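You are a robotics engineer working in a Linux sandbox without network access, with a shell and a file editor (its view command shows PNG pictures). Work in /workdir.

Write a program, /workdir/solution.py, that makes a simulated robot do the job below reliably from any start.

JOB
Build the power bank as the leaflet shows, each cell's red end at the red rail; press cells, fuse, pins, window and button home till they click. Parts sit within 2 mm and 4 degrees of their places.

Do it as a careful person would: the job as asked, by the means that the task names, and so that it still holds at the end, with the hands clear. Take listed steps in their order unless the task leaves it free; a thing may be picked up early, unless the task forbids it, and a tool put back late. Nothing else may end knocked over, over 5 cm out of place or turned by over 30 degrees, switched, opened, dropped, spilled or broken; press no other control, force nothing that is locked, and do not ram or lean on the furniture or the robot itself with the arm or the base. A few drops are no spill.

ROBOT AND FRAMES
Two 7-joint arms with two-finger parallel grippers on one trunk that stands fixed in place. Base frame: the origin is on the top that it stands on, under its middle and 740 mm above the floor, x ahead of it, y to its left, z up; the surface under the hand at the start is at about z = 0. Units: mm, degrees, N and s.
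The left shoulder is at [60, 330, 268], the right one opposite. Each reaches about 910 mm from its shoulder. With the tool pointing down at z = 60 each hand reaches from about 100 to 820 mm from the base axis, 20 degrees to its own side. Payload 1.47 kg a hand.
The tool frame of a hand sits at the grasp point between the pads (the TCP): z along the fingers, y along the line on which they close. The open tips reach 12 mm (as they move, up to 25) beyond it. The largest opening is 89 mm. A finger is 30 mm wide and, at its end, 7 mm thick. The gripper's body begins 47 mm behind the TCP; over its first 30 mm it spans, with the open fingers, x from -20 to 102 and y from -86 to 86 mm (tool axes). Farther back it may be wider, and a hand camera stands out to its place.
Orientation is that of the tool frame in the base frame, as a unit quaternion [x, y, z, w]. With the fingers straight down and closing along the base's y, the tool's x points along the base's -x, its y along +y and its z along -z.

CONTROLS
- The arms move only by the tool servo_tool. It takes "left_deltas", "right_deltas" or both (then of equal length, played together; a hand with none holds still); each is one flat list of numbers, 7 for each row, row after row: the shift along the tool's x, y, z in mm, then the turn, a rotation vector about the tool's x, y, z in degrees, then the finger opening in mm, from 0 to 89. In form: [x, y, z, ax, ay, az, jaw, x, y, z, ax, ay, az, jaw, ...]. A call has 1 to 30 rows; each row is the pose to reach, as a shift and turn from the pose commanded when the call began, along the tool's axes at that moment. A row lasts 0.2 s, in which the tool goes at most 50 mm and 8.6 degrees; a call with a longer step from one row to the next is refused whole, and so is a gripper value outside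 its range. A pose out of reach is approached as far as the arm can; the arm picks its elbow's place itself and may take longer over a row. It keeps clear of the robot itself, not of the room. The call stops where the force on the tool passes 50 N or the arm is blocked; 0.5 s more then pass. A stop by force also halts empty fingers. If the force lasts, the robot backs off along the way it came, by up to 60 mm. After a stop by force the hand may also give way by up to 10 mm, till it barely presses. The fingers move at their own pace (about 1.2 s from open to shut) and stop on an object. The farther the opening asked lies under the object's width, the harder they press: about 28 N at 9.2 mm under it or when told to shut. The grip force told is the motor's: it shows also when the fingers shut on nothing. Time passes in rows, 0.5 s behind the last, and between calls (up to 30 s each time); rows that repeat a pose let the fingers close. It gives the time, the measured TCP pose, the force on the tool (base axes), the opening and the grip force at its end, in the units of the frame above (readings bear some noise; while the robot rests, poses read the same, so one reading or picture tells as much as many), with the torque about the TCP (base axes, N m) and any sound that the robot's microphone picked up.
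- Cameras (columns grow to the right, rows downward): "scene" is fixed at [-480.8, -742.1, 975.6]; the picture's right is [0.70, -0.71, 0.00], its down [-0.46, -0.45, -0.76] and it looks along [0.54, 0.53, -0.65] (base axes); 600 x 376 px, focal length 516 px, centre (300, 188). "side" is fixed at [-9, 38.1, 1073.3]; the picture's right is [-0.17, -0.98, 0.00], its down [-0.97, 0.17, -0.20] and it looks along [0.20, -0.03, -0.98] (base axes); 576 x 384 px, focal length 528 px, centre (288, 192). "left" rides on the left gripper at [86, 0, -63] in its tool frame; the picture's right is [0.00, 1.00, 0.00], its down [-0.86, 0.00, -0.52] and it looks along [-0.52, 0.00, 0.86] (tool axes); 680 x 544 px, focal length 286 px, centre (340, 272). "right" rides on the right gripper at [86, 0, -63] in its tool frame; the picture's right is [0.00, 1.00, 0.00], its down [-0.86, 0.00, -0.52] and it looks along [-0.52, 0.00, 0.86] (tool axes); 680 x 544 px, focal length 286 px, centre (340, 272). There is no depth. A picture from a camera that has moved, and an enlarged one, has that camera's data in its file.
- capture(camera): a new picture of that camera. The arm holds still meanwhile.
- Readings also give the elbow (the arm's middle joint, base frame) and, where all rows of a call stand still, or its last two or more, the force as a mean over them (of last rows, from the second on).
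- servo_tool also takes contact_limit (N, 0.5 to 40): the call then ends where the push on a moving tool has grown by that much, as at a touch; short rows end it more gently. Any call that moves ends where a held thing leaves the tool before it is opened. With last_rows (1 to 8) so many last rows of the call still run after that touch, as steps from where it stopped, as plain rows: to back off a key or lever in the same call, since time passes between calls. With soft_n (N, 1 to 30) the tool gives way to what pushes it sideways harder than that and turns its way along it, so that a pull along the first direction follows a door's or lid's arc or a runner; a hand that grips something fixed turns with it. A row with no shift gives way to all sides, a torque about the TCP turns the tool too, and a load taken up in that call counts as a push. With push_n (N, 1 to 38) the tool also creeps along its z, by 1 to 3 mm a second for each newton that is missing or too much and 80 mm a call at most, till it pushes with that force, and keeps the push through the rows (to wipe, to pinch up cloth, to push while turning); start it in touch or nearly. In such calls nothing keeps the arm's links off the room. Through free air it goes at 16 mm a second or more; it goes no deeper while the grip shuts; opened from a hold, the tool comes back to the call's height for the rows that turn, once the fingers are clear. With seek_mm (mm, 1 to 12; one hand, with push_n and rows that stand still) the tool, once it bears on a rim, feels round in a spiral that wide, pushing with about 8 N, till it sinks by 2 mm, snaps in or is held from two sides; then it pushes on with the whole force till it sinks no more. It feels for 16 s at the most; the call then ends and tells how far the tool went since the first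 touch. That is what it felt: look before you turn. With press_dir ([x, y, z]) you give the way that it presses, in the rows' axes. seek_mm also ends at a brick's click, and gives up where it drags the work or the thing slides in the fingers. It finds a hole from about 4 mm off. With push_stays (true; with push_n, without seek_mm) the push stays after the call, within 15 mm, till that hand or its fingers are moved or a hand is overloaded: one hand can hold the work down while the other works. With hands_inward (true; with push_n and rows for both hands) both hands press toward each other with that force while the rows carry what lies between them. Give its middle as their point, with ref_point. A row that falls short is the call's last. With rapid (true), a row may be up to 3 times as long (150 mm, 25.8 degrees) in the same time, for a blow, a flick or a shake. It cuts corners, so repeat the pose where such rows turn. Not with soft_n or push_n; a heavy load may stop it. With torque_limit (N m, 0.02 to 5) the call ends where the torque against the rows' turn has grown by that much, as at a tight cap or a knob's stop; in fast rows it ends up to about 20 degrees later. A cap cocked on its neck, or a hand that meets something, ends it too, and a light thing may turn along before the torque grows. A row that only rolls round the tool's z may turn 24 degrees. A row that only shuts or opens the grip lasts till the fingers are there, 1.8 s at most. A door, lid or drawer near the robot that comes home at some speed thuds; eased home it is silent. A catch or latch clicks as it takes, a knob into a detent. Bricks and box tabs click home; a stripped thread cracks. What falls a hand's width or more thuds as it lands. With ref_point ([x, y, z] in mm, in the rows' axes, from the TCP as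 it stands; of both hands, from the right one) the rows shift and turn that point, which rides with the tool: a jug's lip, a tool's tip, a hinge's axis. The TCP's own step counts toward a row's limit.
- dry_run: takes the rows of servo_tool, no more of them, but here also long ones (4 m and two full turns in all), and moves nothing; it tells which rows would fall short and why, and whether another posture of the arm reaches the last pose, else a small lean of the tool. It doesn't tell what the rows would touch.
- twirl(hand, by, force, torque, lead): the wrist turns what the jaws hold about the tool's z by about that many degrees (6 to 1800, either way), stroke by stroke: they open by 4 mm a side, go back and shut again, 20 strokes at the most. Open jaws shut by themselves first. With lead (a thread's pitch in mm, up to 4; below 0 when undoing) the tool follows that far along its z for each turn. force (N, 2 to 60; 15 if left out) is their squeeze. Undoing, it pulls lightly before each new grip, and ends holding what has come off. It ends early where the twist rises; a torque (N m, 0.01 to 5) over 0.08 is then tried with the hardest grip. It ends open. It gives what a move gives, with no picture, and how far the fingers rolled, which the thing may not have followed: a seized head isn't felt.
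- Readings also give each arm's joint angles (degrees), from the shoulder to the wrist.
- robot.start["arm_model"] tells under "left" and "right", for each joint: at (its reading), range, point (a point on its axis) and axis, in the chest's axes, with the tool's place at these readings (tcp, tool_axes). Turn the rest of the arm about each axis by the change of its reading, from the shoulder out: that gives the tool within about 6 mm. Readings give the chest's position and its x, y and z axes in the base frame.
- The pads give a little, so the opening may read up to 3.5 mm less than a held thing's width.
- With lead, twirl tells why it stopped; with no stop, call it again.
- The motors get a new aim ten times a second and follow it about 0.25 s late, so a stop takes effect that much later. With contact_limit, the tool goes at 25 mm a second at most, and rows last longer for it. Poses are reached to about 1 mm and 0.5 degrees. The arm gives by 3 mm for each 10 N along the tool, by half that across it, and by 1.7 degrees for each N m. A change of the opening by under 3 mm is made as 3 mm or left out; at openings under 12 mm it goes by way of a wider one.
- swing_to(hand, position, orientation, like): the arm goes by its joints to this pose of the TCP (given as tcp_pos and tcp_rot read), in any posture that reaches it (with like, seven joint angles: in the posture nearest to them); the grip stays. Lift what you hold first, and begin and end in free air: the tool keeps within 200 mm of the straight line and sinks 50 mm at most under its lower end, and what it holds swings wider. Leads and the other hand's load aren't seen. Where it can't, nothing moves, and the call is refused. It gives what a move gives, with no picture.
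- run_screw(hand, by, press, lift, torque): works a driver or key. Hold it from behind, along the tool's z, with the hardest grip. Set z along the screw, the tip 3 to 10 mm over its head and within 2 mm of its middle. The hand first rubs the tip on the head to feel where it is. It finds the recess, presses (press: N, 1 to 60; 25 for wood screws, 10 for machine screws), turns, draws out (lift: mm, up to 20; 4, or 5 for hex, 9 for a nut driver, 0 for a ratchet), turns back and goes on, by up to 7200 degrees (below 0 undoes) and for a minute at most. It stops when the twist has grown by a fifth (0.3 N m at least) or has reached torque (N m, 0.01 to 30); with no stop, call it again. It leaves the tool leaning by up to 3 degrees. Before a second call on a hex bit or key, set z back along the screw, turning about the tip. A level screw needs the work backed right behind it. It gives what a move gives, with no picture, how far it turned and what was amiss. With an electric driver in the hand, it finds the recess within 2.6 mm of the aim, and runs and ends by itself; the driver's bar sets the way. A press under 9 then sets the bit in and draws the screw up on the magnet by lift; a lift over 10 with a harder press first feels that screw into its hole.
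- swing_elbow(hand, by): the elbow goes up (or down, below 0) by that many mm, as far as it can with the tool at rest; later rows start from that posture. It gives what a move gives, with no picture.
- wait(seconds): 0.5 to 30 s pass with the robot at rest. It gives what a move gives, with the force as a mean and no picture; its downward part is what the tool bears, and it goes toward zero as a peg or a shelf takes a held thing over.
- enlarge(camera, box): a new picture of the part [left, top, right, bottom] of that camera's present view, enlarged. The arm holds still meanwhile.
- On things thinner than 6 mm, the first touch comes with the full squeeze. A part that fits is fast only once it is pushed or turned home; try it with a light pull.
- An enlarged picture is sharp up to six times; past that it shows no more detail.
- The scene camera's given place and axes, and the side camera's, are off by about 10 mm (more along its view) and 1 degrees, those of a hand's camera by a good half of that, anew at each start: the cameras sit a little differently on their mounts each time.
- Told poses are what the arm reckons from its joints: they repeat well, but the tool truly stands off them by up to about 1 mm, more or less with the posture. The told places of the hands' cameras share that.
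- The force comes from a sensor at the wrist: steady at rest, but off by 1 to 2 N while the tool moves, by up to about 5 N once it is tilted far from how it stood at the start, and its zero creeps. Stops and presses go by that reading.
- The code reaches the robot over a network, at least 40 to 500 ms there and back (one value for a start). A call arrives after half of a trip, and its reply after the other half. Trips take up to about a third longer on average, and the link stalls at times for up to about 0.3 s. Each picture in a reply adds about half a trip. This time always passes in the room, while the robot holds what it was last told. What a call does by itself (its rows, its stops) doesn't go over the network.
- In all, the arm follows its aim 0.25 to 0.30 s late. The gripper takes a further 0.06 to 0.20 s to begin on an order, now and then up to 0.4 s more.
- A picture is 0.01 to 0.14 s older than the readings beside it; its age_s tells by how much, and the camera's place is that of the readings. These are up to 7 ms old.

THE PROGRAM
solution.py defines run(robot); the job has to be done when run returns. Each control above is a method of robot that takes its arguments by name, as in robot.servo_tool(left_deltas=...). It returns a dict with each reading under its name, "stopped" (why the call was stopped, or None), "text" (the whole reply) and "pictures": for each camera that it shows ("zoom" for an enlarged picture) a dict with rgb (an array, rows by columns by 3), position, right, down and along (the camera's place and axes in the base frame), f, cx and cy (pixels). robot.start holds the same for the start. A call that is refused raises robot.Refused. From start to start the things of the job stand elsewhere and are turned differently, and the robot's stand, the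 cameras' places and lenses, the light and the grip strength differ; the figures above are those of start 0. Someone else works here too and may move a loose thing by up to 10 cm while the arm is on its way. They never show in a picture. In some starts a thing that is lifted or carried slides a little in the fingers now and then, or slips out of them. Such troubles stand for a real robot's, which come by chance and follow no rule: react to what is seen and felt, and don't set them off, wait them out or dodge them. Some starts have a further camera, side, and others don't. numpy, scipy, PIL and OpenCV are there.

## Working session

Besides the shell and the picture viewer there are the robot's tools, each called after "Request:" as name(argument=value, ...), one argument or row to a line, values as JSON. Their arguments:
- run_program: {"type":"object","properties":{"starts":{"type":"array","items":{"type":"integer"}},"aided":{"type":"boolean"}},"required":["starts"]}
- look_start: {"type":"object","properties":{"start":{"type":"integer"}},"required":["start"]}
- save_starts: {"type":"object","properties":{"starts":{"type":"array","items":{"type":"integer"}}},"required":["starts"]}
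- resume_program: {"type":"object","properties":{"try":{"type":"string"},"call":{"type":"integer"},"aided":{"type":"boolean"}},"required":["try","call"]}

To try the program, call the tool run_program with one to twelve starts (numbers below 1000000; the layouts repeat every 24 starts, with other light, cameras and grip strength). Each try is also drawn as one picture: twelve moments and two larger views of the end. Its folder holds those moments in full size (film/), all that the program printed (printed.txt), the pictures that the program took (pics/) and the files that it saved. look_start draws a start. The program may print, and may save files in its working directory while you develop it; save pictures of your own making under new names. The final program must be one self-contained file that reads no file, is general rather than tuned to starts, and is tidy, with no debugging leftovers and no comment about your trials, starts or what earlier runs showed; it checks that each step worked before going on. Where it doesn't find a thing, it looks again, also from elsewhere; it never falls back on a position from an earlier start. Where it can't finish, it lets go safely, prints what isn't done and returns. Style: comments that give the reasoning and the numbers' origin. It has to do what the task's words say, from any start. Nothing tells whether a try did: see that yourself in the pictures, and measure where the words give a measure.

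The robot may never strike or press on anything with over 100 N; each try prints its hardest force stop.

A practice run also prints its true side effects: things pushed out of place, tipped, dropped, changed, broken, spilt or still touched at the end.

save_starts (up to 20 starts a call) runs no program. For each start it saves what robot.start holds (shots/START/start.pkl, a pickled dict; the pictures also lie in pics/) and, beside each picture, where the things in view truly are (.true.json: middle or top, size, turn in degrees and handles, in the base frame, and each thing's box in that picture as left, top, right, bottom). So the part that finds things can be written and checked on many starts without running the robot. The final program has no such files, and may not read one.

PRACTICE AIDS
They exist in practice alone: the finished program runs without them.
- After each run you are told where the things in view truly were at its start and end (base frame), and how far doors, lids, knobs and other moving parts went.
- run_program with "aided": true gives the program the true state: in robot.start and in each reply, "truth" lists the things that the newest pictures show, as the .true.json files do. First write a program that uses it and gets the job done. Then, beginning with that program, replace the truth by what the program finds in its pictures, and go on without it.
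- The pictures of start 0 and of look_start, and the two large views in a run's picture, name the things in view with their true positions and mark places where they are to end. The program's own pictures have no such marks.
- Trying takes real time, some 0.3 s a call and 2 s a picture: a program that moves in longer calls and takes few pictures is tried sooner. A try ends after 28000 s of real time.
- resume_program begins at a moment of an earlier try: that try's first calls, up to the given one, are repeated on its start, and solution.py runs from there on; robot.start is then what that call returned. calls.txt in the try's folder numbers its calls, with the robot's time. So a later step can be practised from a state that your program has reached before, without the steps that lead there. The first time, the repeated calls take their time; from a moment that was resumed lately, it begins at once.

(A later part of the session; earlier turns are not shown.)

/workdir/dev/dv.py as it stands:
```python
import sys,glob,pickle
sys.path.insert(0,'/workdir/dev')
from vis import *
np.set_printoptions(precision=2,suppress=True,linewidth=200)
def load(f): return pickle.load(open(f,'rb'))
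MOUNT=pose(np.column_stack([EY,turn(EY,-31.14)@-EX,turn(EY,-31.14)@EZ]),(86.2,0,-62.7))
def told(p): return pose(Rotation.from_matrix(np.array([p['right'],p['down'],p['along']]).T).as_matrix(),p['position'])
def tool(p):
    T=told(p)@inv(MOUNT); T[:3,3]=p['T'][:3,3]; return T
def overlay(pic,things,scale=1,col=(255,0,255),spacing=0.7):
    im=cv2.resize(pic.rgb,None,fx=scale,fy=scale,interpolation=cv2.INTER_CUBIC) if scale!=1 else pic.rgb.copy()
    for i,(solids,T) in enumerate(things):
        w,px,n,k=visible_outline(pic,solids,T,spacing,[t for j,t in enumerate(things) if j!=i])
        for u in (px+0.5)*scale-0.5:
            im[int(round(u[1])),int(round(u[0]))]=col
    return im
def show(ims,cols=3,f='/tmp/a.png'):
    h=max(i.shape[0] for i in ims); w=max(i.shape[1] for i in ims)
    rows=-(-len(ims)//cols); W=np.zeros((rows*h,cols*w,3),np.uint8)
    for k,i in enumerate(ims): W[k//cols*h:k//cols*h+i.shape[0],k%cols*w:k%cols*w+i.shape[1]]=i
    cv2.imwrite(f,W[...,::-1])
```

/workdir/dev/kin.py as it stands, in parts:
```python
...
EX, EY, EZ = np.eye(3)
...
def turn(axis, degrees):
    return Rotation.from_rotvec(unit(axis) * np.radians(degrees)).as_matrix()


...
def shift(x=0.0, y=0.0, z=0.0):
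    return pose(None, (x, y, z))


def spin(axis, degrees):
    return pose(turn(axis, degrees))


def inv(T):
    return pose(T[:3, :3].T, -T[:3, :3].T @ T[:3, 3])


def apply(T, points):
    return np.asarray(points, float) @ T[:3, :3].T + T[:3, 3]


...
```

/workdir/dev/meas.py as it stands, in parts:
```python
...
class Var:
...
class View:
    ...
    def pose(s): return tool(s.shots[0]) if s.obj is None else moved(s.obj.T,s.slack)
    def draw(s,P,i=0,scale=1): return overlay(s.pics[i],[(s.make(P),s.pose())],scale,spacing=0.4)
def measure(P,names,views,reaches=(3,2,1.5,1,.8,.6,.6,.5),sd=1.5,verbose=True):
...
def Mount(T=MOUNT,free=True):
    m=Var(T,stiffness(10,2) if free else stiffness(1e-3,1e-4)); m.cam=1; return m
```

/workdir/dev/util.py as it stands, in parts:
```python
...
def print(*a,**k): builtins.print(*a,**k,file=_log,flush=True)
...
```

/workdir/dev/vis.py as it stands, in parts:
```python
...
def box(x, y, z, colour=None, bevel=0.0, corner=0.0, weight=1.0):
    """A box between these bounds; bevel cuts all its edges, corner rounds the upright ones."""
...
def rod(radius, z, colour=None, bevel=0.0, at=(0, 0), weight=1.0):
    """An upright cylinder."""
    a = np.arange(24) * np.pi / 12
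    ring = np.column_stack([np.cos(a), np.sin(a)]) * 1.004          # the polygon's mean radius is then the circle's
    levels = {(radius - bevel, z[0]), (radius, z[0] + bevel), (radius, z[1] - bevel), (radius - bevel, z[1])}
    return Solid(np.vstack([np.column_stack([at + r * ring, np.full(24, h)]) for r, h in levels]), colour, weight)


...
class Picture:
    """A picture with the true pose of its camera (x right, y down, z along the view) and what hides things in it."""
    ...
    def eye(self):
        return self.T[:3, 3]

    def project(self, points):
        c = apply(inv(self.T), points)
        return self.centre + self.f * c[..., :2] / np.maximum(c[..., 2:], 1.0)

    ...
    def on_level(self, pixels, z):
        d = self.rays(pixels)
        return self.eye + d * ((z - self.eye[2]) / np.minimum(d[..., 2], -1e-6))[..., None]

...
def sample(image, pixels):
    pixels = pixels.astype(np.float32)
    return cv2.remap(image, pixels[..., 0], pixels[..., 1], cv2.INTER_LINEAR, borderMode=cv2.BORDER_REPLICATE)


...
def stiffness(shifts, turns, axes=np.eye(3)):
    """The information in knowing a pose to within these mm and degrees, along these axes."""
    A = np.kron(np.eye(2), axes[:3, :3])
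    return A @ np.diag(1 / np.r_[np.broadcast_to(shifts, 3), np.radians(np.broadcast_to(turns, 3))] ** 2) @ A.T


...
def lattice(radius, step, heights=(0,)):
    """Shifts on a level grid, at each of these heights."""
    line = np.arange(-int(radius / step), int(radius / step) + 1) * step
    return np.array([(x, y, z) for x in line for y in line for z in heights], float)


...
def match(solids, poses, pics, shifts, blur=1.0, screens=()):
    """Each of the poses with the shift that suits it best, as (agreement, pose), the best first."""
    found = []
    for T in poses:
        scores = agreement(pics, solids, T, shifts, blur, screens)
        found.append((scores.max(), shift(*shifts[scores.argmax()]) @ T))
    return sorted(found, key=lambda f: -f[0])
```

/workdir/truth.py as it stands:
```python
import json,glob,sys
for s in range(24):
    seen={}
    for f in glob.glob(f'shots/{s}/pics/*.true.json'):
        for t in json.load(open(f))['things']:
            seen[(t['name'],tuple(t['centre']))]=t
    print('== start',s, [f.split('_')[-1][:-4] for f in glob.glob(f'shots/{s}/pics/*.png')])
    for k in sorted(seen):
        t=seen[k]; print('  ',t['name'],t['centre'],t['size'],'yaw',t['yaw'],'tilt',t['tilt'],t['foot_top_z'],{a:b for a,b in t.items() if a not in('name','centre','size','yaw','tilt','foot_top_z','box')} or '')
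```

View /tmp/a.png

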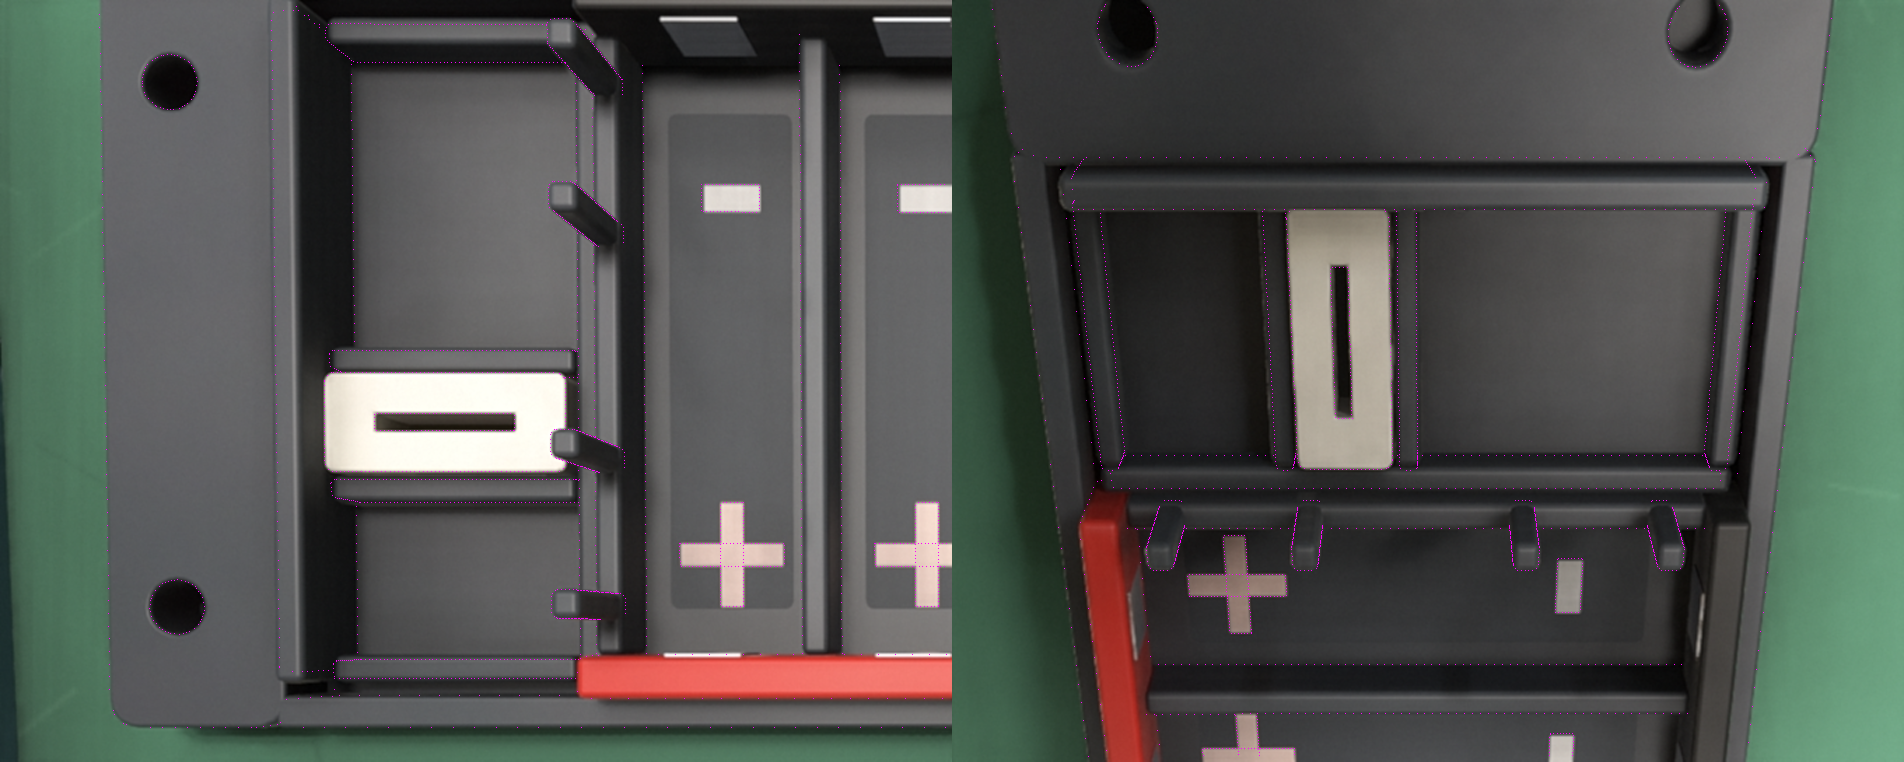

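```bash
cd /workdir/dev; cat > m4.py <<'EOF'
from meas import *
_,MT,CT=load('r3.pkl'); M=Mount(MT,False)
L=lambda n: load(f'/workdir/runs/008_start2/{n}.pkl')
def lv(n,px,z,T):
    p=L(n); pic=Picture(p,tool(p)@MT); return apply(inv(T),pic.on_level(np.array(px)/0.55,z))
T=pose(turn(EZ,-89),(318,-304,4))
print(lv('lw0',[(59,104),(86,104),(86,130),(77,175),(171,131),(264,128),(264,149),(162,93),(269,89),(269,103),(38,80),(327,70)],22,T))
print(lv('lw0',[(24,241),(354,229)],10,T))
P=dict(ft=3,top=18,bx=88,W=41,L=104,hx=96.5,hy=28,hr=3,wx=68,wy=-17,ww=8,wv=8,ox=66,oy=20,orr=3,h0=-45,h1=5,hw=6,hz=27,l0=-47,l1=13,l2=-28,l3=-20)
def make(P):
    globals().update({k:P[k] for k in K})
    S=[box((-bx,bx),(-W,W),(0,top),'grey',bevel=.5,corner=3),box((h0,h1),(-hw,hw),(top-1,hz),'any',bevel=.8,corner=1.5),
       box((wx-ww,wx+ww),(wy-wv,wy+wv),(top,top+.03),'any'),rod(orr,(top,top+.03),'any',at=(ox,oy)),box((l0,l1),(l2,l3),(top,top+.03),'any')]
    for a in(-1,1):
        S.append(box((a*(bx-4),a*L),(-W,W),(0,ft),'grey',bevel=.3,corner=3))
        for b in(-1,1): S.append(rod(hr,(ft,ft+.03),'any',at=(a*hx,b*hy)))
    return S
K=list(P)
D=Var(T,stiffness((2,2,.05),(.01,.01,2)))
v=[View(make,D,M,[L(f'lw{k}'),L(f'la{k}')]) for k in range(4)]
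P=measure(P,[k for k in K if k not in('L','W','hx','hy','hz')],v,reaches=(4,4,3,3,2,2,1.5,1,1,.8,.6,.5),sd=3)
P=measure(P,[k for k in K if k not in('L','W')],v,reaches=(1,.8,.6,.5),sd=3)
show([v[k].draw(P,i) for i in (0,1) for k in (0,1,2)],3)
pickle.dump((P,D.T),open('lid.pkl','wb'))
EOF
time python3 m4.py
```

```text
[[ 76.12 -25.5   18.  ]
 [ 59.61 -25.14  18.  ]
 [ 60.5   -9.59  18.  ]
 [ 67.74  17.86  18.  ]
 [  8.05  -7.83  18.  ]
 [-49.39  -8.37  18.  ]
 [-49.45   4.4   18.  ]
 [ 12.91 -30.61  18.  ]
 [-52.32 -31.53  18.  ]
 [-52.38 -23.26  18.  ]
 [ 87.91 -39.88  18.  ]
 [-87.36 -41.86  18.  ]]
[[ 110.83   61.53    6.  ]
 [-113.89   58.28    6.  ]]
{'ft': 3.42, 'top': 17.94, 'bx': 87.86, 'hr': 3.32, 'wx': 67.93, 'wy': -17.78, 'ww': 7.94, 'wv': 7.98, 'ox': 67.93, 'oy': 18.06, 'orr': 3.19, 'h0': -47.66, 'h1': 7.68, 'hw': 6.61, 'l0': -48.34, 'l1': 12.94, 'l2': -27.98, 'l3': -24.75}
 T [ 317.63 -304.38    4.02] [-88.44   0.     0.  ] slack [0.24 0.22 0.12]
{'ft': 3.6, 'top': 18.14, 'bx': 87.84, 'hx': 96.45, 'hy': 27.97, 'hr': 3.33, 'wx': 67.91, 'wy': -17.78, 'ww': 7.93, 'wv': 7.97, 'ox': 67.9, 'oy': 18.05, 'orr': 3.19, 'h0': -47.6, 'h1': 7.63, 'hw': 6.57, 'hz': 27.5, 'l0': -48.33, 'l1': 12.95, 'l2': -27.98, 'l3': -24.75}
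 T [ 317.64 -304.36    4.  ] [-88.45   0.     0.  ] slack [0.25 0.25 0.11]
real	0m4.830s
user	0m5.290s
sys	0m0.123s
```

View /tmp/a.png

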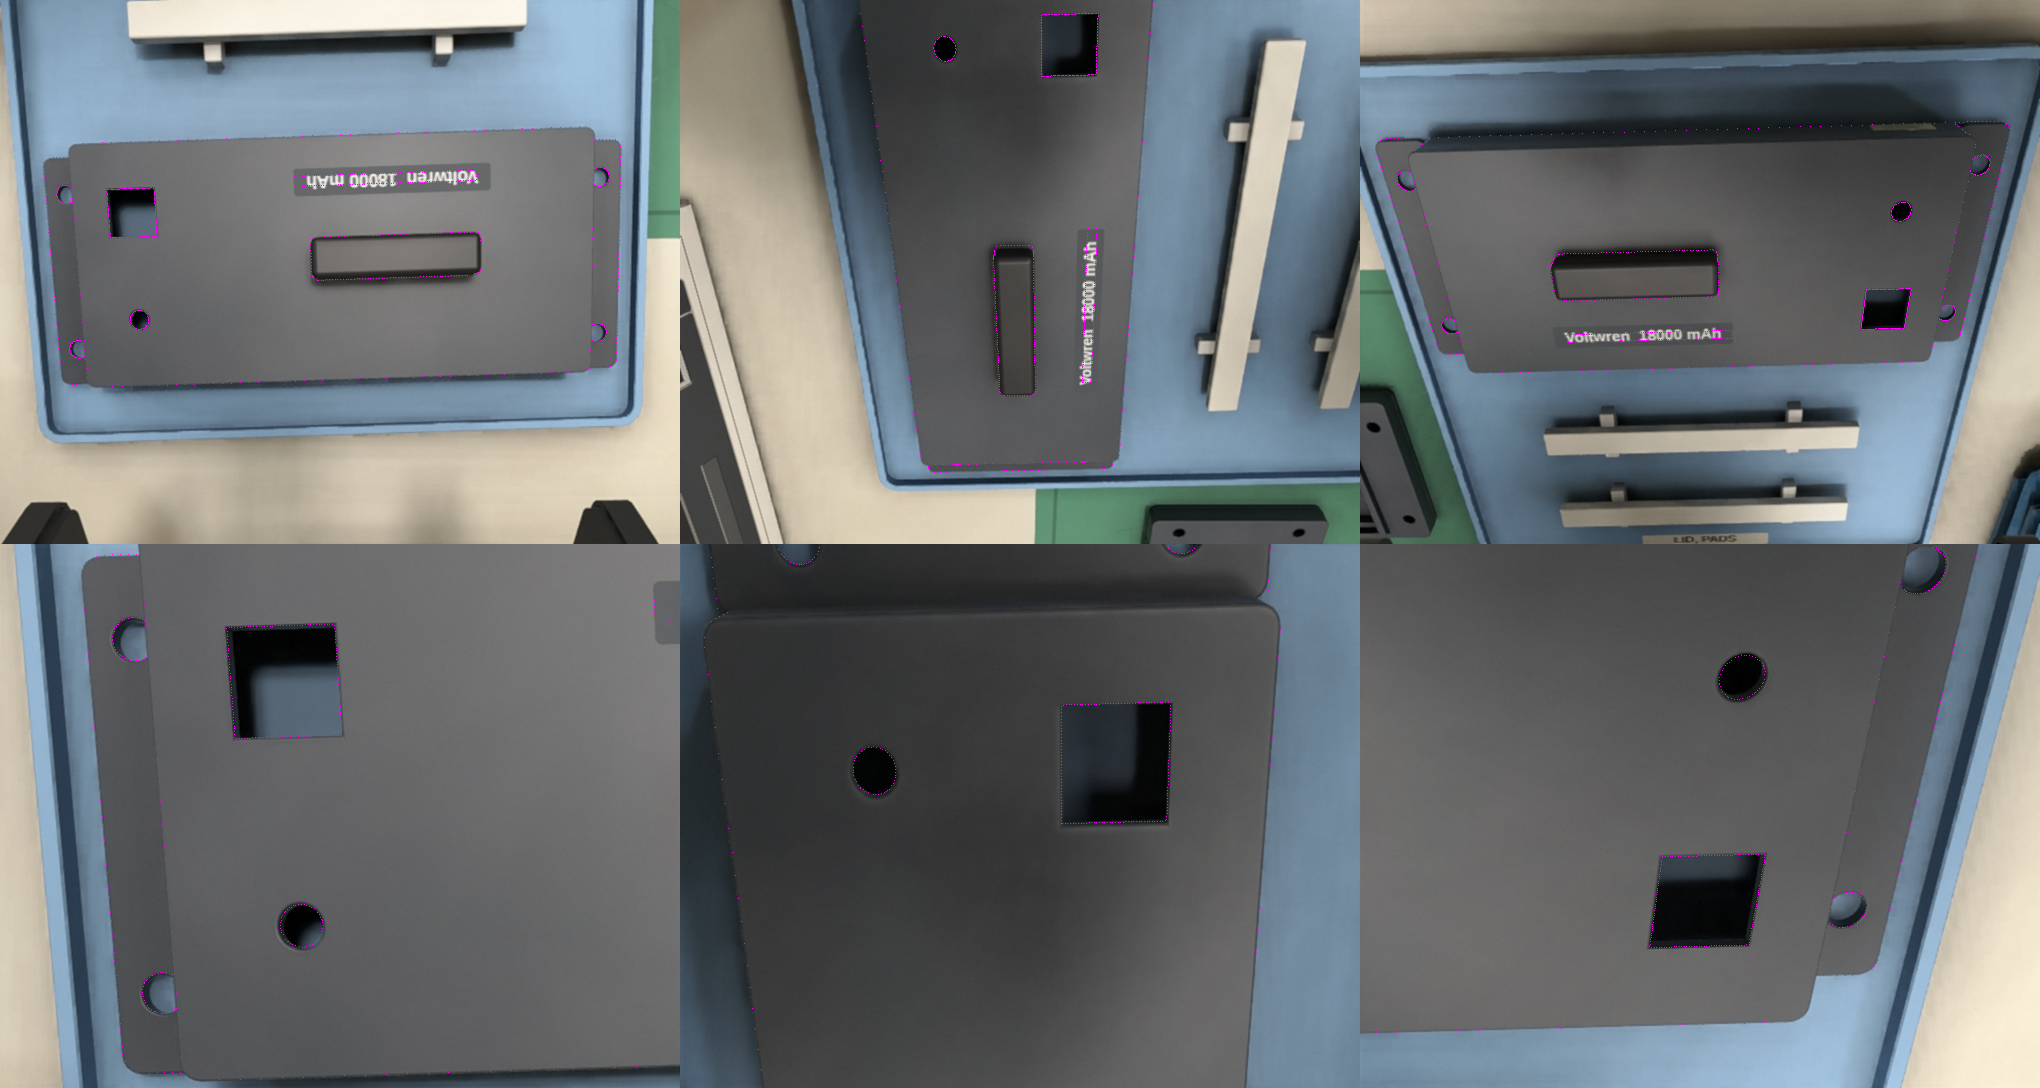

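```bash
cd /workdir/dev; cat >> dv.py <<'EOF'
def rect(pic,T,z,xr,yr,s=3,grid=20):
    x,y=np.meshgrid(np.arange(xr[0],xr[1],1/s),np.arange(yr[1],yr[0],-1/s))
    im=sample(pic.rgb,pic.project(apply(T,np.dstack([x,y,0*x+z])))).copy()
    for g in range(int(np.ceil(xr[0]/grid))*grid,int(xr[1]),grid):
        u=int((g-xr[0])*s); im[::4,u]=(255,255,0); cv2.putText(im,str(g),(u+2,12),0,.4,(255,0,255),1)
    for g in range(int(np.ceil(yr[0]/grid))*grid+grid,int(yr[1]),grid):
        v=int((yr[1]-g)*s); im[v,::4]=(255,255,0); cv2.putText(im,str(g),(2,v-2),0,.4,(255,0,255),1)
    return im
EOF
cat > m5.py <<'EOF'
from meas import *
_,MT,CT=load('r3.pkl'); _,ML=load('joint1.pkl')
L=lambda n: load(f'/workdir/runs/008_start2/{n}.pkl')
P=lambda n,M: Picture(L(n),tool(L(n))@M)
show([rect(P('tw0',ML[2]),np.eye(4),10,(130,400),(40,330)),rect(P('pw0',MT),np.eye(4),10,(130,400),(-440,-170))],2)
EOF
python3 m5.py
```

```text
(no output)
```

View /tmp/a.png

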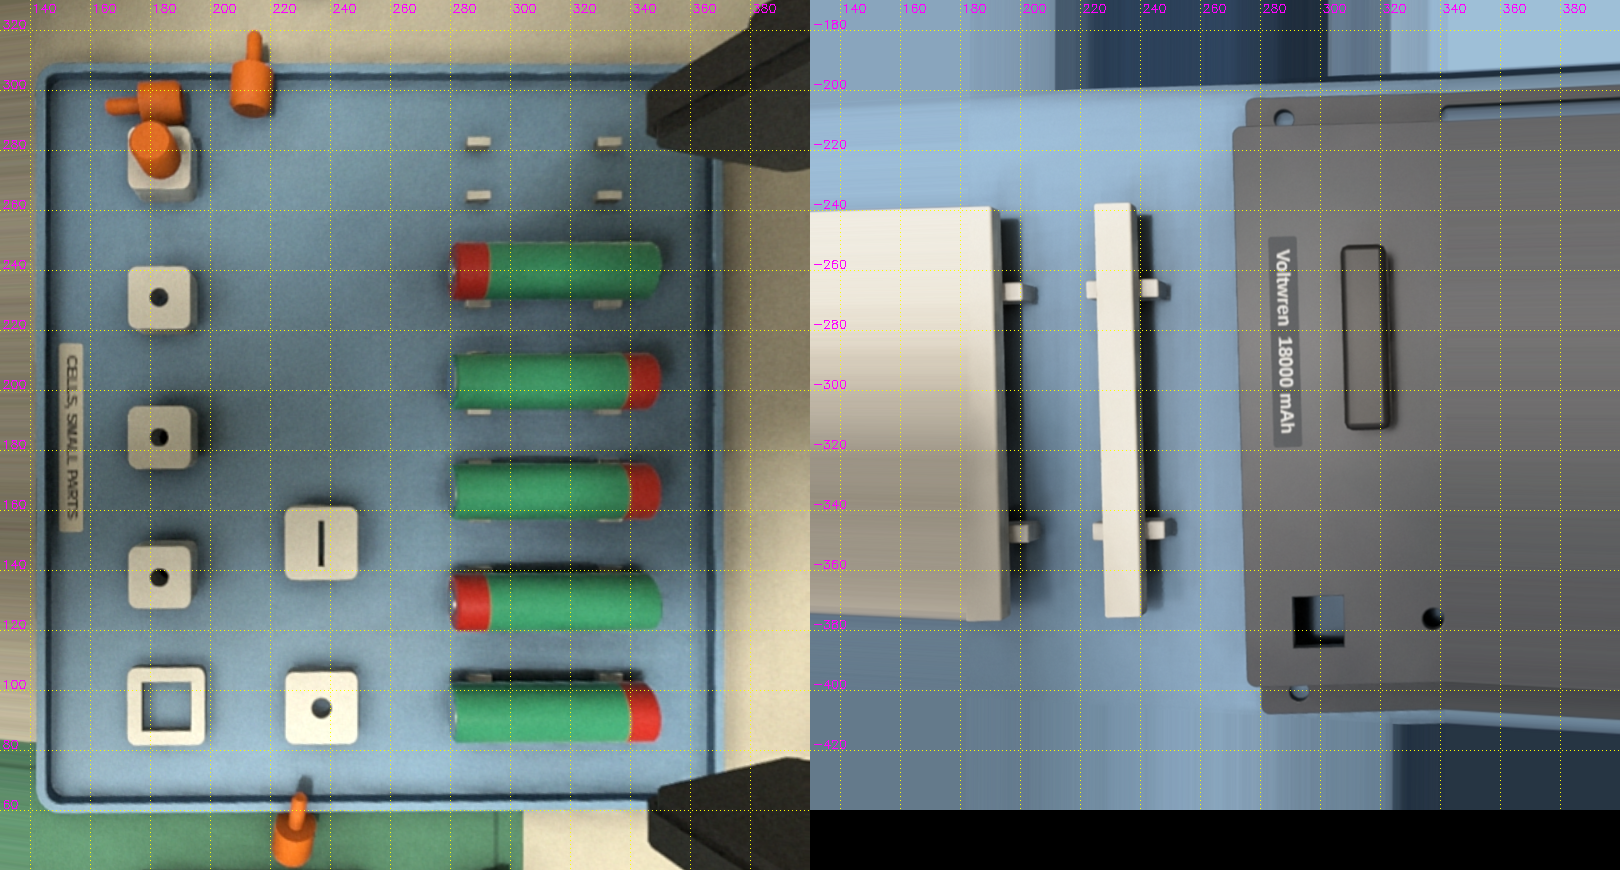

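```bash
cd /workdir/dev; cat > m6.py <<'EOF'
from meas import *
_,MT,CT=load('r3.pkl'); _,ML=load('joint1.pkl')
L=lambda n: load(f'/workdir/runs/008_start2/{n}.pkl')
M=Mount(ML[2],False); MR=Mount(MT,False)
def rim(a,b,t,h):
    return [box((-a,a),(-b,b),(0,h),'blue',bevel=.5,corner=6)]
P=dict(a=114.5,b=125,h=10,px=-70.5,py=-46,pp=45.5,ph=9.5,pz=16,wx=-70.5,wy=-89,wh=13,wz=10,wi=8,bx=-19.5,by=-90,bh=12,bz=10,fx=-19.5,fy=-35,fh=12,fz=11,cx=54.5,cd=22,cy=-90,cp=36,cw=9,cl=4,ct=1.5,cz=9,ia=111,ib=121.5,hr=3)
def make(P):
    globals().update({k:P[k] for k in K})
    S=rim(a,b,3,h)[:0]+[box((-a,a),(-b,b),(0,4),'blue',corner=6,weight=0)]
    for s in(-1,1): S+=[box((s*ia,s*a),(-b+5,b-5),(0,h),'any',bevel=.3),box((-a+5,a-5),(s*ib,s*b),(0,h),'any',bevel=.3)]
    def block(x,y,r,z): return box((x-r,x+r),(y-r,y+r),(4,z),'white',bevel=.3,corner=2.5)
    for k in range(4): S+=[block(px,py+pp*k,ph,pz)]+([rod(hr,(pz,pz+.03),'any',at=(px,py+pp*k))] if k<3 else [])
    S+=[block(wx,wy,wh,wz),box((wx-wi,wx+wi),(wy-wi,wy+wi),(wz,wz+.03),'any'),block(bx,by,bh,bz),rod(3.2,(bz,bz+.03),'any',at=(bx,by)),block(fx,fy,fh,fz),box((fx-.9,fx+.9),(fy-7.5,fy+7.5),(fz,fz+.03),'any')]
    for k in (0,5):
        for i in(-1,1):
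            for j in(-1,1): S.append(box((cx+i*cd-cl,cx+i*cd+cl),(cy+cp*k+j*cw-ct,cy+cp*k+j*cw+ct),(4,cz),'white' if k==5 else None,bevel=.3))
    return S
K=list(P)
D=Var(shift(256.5,184,0),stiffness((.01,.01,.05),(.01,.01,2)))
v=[View(make,D,M,[L(f'tw{k}'),L(f'ta{k}'),L(f'tb{k}')]) for k in range(5)]
P=measure(P,[k for k in K if k!='cp'],v,reaches=(4,3,3,2,2,1.5,1,1,.8,.6,.5),sd=3)
ims=[v[k].draw(P,0) for k in (0,1,2)]
Q=dict(a=100,b=113,h=10,ia=97,ib=110,sx=-29,sd=45,sy=40,sw=9,st=2.5,sl=3,sz=13)
def make2(P):
    globals().update({k:P[k] for k in K2}); S=[]
    for s in(-1,1): S+=[box((s*ia,s*a),(-b+5,b-5),(0,h),'any',bevel=.3),box((-a+5,a-5),(s*ib,s*b),(0,h),'any',bevel=.3)]
    for x in (sx,sx-sd):
        S.append(box((x-6,x+6),(-67,67),(11,16),'white',bevel=.4))
        for y in(-sy,sy):
            for j in(-1,1): S.append(box((x+j*sw-st,x+j*sw+st),(y-sl,y+sl),(4,sz),'white',bevel=.3))
    return S
K2=list(Q); Q.update(a=114,ia=111,sx=-29)
E=Var(pose(turn(EZ,1.5),(265,-305.7,0)),stiffness((5,2,.05),(.01,.01,2)))
v=[View(make2,E,MR,[L(f'lw{k}'),L(f'pw{k}')]) for k in range(4)]
Q=measure(Q,K2,v,reaches=(5,4,3,3,2,2,1.5,1,1,.8,.6,.5),sd=4)
show(ims+[v[k].draw(Q,i) for k,i in ((0,0),(2,1),(1,1))],3)
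EOF
python3 m6.py
```

```text
{'a': 117.41, 'b': 127.61, 'h': 3.86, 'px': -73.29, 'py': -45.77, 'pp': 45.86, 'ph': 10.07, 'pz': 12.65, 'wx': -73.3, 'wy': -91.5, 'wh': 13.42, 'wz': 10.14, 'wi': 7.07, 'bx': -20.28, 'by': -91.66, 'bh': 12.09, 'bz': 5.57, 'fx': -20.21, 'fy': -35.54, 'fh': 12.16, 'fz': 7.56, 'cx': 56.1, 'cd': 22.4, 'cy': -88.25, 'cw': 9.15, 'cl': 3.92, 'ct': 1.39, 'cz': 4.36, 'ia': 111.0, 'ib': 121.5, 'hr': 2.92}
 T [256.51 184.01   0.05] [ 0.05 -0.01  0.01] slack [0.57 0.76 0.4 ]
{'a': 115.52, 'b': 111.52, 'h': 4.94, 'ia': 113.46, 'ib': 112.6, 'sx': -32.28, 'sd': 45.98, 'sy': 40.85, 'sw': 9.19, 'st': 2.16, 'sl': 2.85, 'sz': 8.17}
 T [ 265.59 -305.66    0.04] [ 1.52 -0.   -0.  ] slack [0.72 0.85 0.19]
```

View /tmp/a.png

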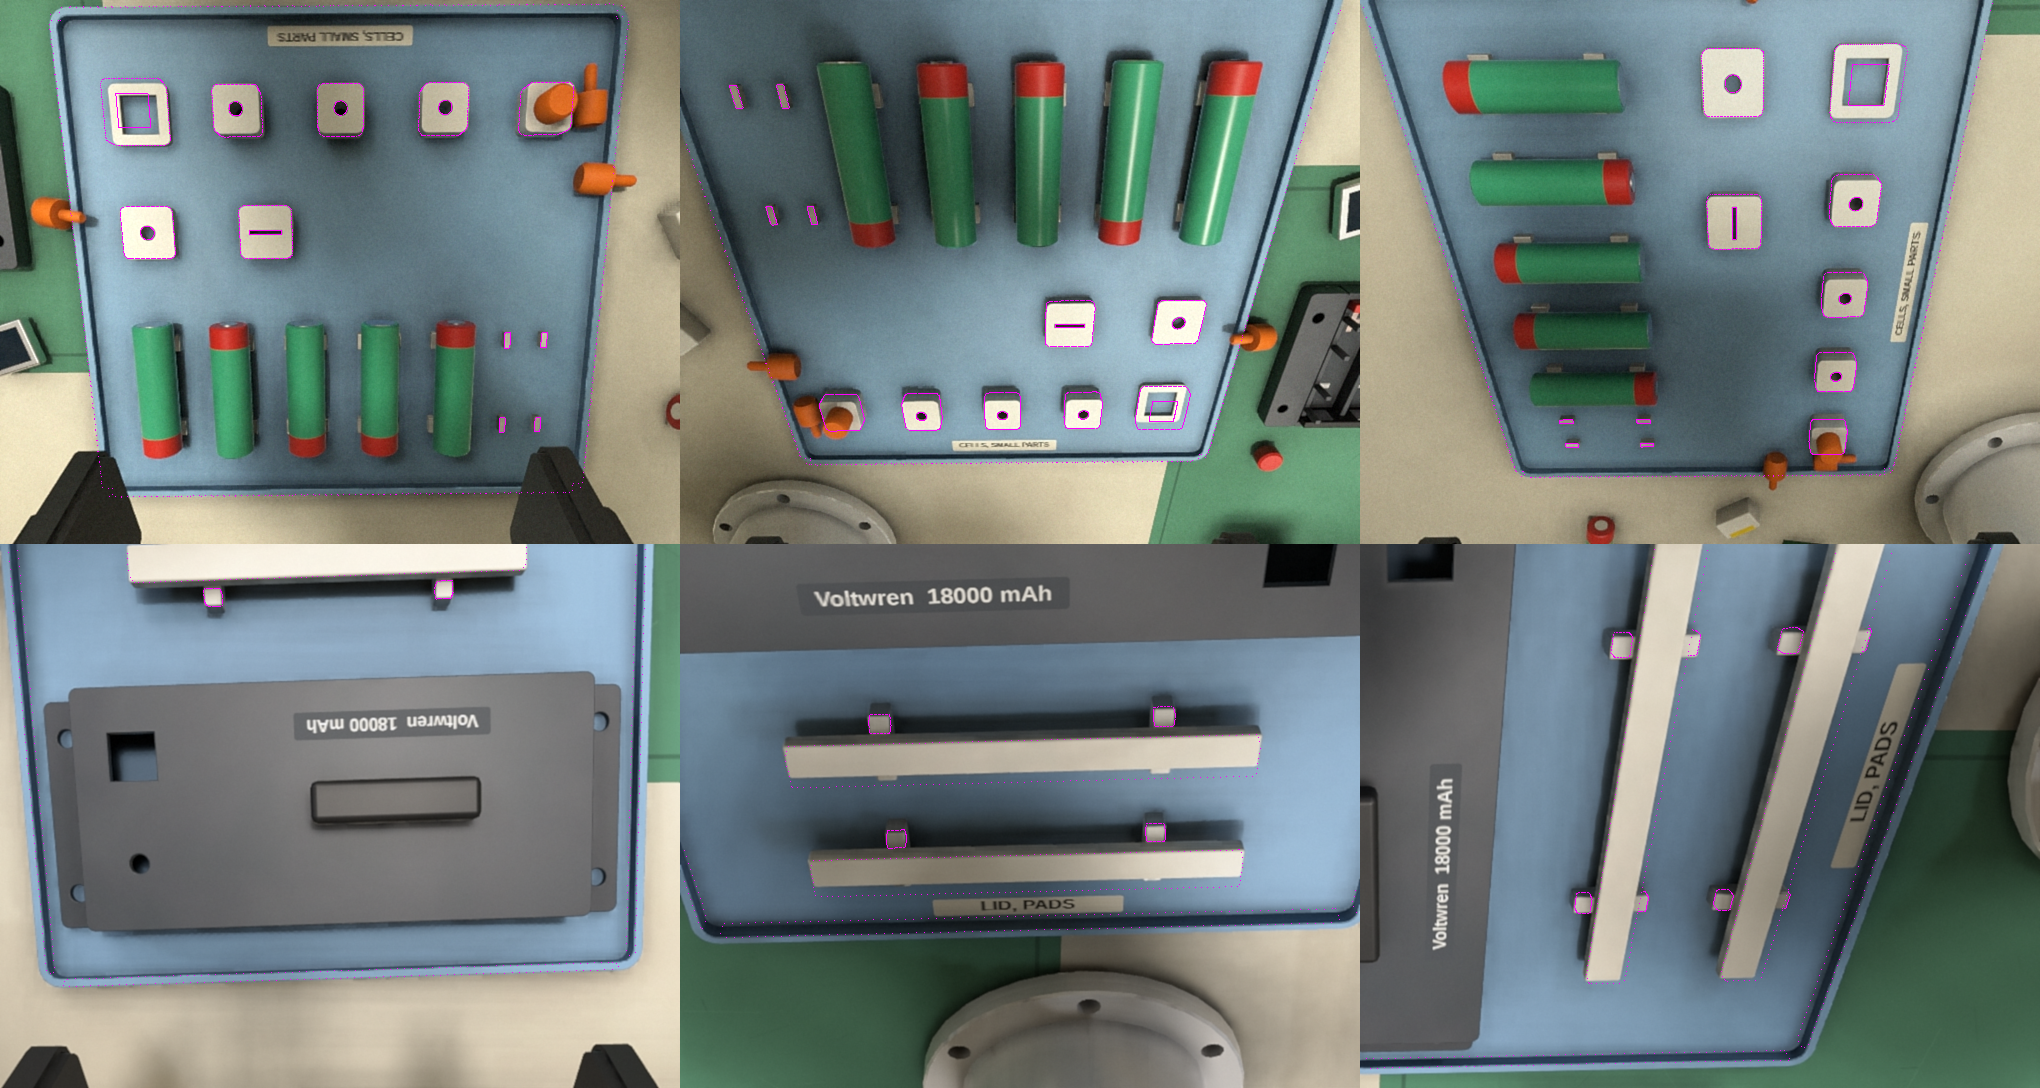

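```bash
cd /workdir/dev; cat > m7.py <<'EOF'
from meas import *
import m_case
P,_,CT=load('r3.pkl'); _,ML=load('joint1.pkl'); print((ML[2]-MOUNT)[:3,3])
for k in 'x0 pitch hx hy r0 r1 ry0 ry1 ux L W'.split(): P[k]/=1.004
P.update(fl=3,top=12,rz=18,uz=11)
sol=m_case.make(P)
for pat in ('007_start2/right_case?','007_start2/left_case?','013_start2/left_case?'):
    shots=[load(f) for f in sorted(glob.glob(f'/workdir/runs/{pat}.pkl'))]; A=[];b=[]
    for p in shots:
        pic=Picture(p,tool(p)@MOUNT)
        sc,T=match(sol,[CT@spin(EZ,a) for a in(-1.5,0,1.5)],[pic],lattice(12,1.5,(-9,-6,-3,0,3,6,9)),1.2)[0]
        A.append(-tool(p)[:3,:3]); b.append(T[:3,3]-CT[:3,3])
    d=np.linalg.lstsq(np.vstack(A),np.concatenate(b),rcond=None)[0]; print(pat,d)
    M=Mount(shift(*d)@MOUNT); C=Var(CT,stiffness((2,2,.1),(.01,.01,2)))
    measure(P,[],[View(m_case.make,C,M,[p]) for p in shots],reaches=(3,3,2,2,1.5,1,1,.6))
EOF
python3 m7.py
```

```text
[2.65 3.76 0.63]
007_start2/right_case? [-3.5   2.31  1.32]
{}
 T [213.   -70.38  -0.04] [-90.17  -0.01  -0.  ] slack [0.16 0.08 0.16]
 mount [-3.36  1.26  1.51] [-0.1   0.18  0.33]
007_start2/left_case? [2.79 5.07 1.27]
{}
 T [212.58 -70.03  -0.01] [-90.04  -0.01  -0.  ] slack [0.19 0.23 0.2 ]
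 mount [2.78 3.62 1.33] [-0.01  0.22  0.49]
013_start2/left_case? [3.08 4.88 1.67]
{}
 T [212.48 -70.28  -0.01] [-89.8   -0.01  -0.  ] slack [0.09 0.12 0.09]
 mount [3.19 3.65 1.87] [-0.1   0.3   0.24]
```

```bash
cd /workdir/dev; cat > m5.py <<'EOF'
from meas import *
_,MT,CT=load('r3.pkl'); _,ML=load('joint1.pkl')
L=lambda n: load(f'/workdir/runs/008_start2/{n}.pkl')
P=lambda n,M: Picture(L(n),tool(L(n))@M)
for k in range(5): print(P(f'tw{k}',ML[2]).eye,P(f'pw{k%4}',MT).eye)
show([rect(P(f'tw{k}',ML[2]),np.eye(4),9,(270,350),(240,320),5,10) for k in range(4)]+[rect(P(f'pw{k}',MT),np.eye(4),11,(190,270),(-300,-220),5,10) for k in range(4)],4)
EOF
python3 m5.py
```

```text
[237.75 183.11 234.69] [ 338.68 -302.76  215.3 ]
[347.18 176.19 230.88] [ 316.98 -409.35  253.94]
[236.44  59.81 258.54] [ 411.   -304.95  226.53]
[243.71 291.06 240.48] [ 318.98 -202.51  244.33]
[352.54  80.31 216.86] [ 338.68 -302.76  215.3 ]
```

View /tmp/a.png

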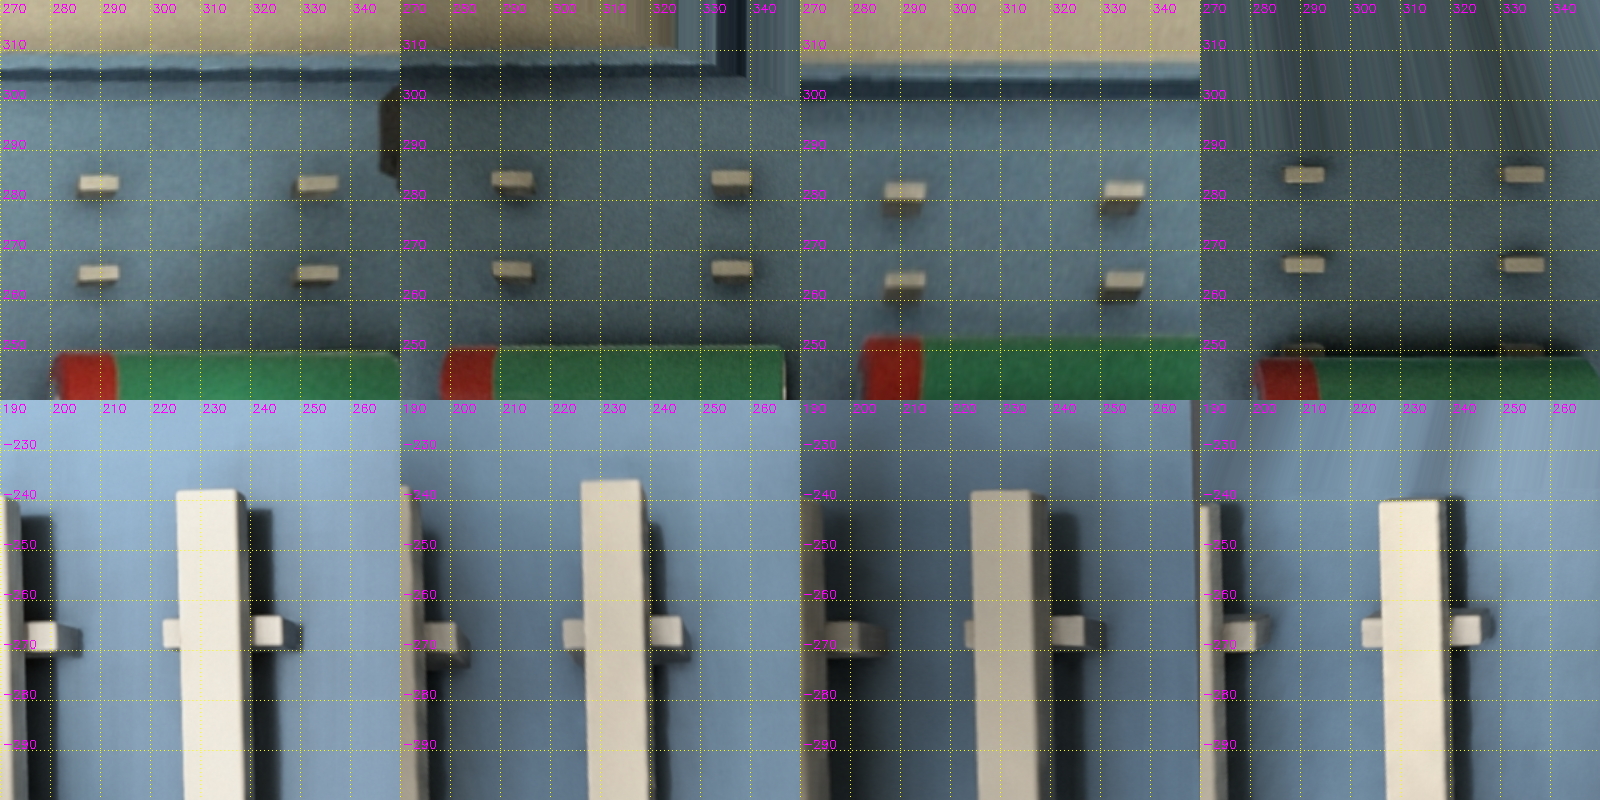

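```bash
cd /workdir/dev; python3 ../truth.py | grep fuse | awk '{$1=$1};1' | cut -c10-; cat > m8.py <<'EOF'
from meas import *
_,MT,CT=load('r3.pkl'); _,ML=load('joint1.pkl')
L=lambda n: load(f'/workdir/runs/008_start2/{n}.pkl')
MR=Mount(MT,False); M=Mount(shift(2.9,3.65,1.5)@MOUNT@pose(Rotation.from_rotvec([-.05,.25,.35],degrees=True).as_matrix()),False)
PIC=lambda n,M: Picture(L(n),tool(L(n))@M.T)
def go(make,P,names,shots,M,px,z,prior,yaws,free=None):
    pic=PIC(shots[0],M); c=pic.on_level(np.array(px)/.55,z); c[2]=0
    sc,T=match(make(P),[pose(turn(EZ,a),c) for a in yaws],[PIC(s,M) for s in shots],lattice(4,1,(-2,0,2)),1)[0]; T[2,3]=0; print(sc)
    D=Var(T,prior); v=[View(make,D,M,[L(s)]) for s in shots]
    P=measure(P,names,v,reaches=(2,2,1.5,1,1,.8,.6,.5),sd=2); return [x.draw(P) for x in v]
flat=stiffness((3,3,.05),(.01,.01,10)); ims=[]
W=dict(a=10,z0=4,z1=9,g=7.5)
ims+=go(lambda P:[box((-P['a'],P['a']),(-P['a'],P['a']),(P['z0'],P['z1']),'any',bevel=.4,corner=.8),box((-P['g'],P['g']),(-P['g'],P['g']),(P['z1'],P['z1']+.03),'black')],W,list(W),[f'win{k}' for k in range(4)],MR,(200,148),9,flat,range(0,90,5))[:3]
W=dict(r=7,z0=4,z1=12,b=1)
ims+=go(lambda P:[rod(P['r'],(P['z0'],P['z1']),'red',bevel=1),rod(P['r']-P['b'],(P['z1'],P['z1']+.03),'any')],W,list(W),['but0','but1'],MR,(171,165),12,flat,[0])[:1]
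W=dict(a=9.5,h=12,l=7,b0=1.7,b1=7,t=2.5)
ims+=go(lambda P:[box((-P['a'],P['a']),(0,P['h']),(2.5-P['t'],2.5+P['t']),'any',bevel=.6)]+[box((s*P['b0'],s*P['b1']),(-P['l'],1),(2.1,2.9),'any') for s in(-1,1)],W,list(W),[f'fuse{k}' for k in range(3)],MR,(192,135),3,flat,range(0,360,8))[:2]
pic=PIC('board1',M); print(pic.eye)
T=pose(turn(EZ,-101),(193,397,0))
show(ims+[rect(pic,T,z,(-22,22),(-22,22),12,4) for z in (7,12,15)],3)
EOF
python3 m8.py
```

```text
0.7058174156738286
{'a': 9.12, 'z0': 4.58, 'z1': 9.74, 'g': 8.89}
 T [292.52  20.94   0.  ] [17.39 -0.    0.  ] slack [0.48 0.3  0.12]
0.761356614342432
{'r': 7.41, 'z0': 2.98, 'z1': 12.6, 'b': 1.02}
 T [144.1   20.87  -0.  ] [ 0.15 -0.   -0.  ] slack [0.04 0.02 0.01]
0.9478730078254427
{'a': 9.51, 'h': 12.24, 'l': 6.34, 'b0': 2.15, 'b1': 7.12, 't': 2.57}
 T [292.6  -53.99   0.  ] [160.9  -0.   -0. ] slack [0.21 0.07 0.12]
[254.09 318.95 215.  ]
```

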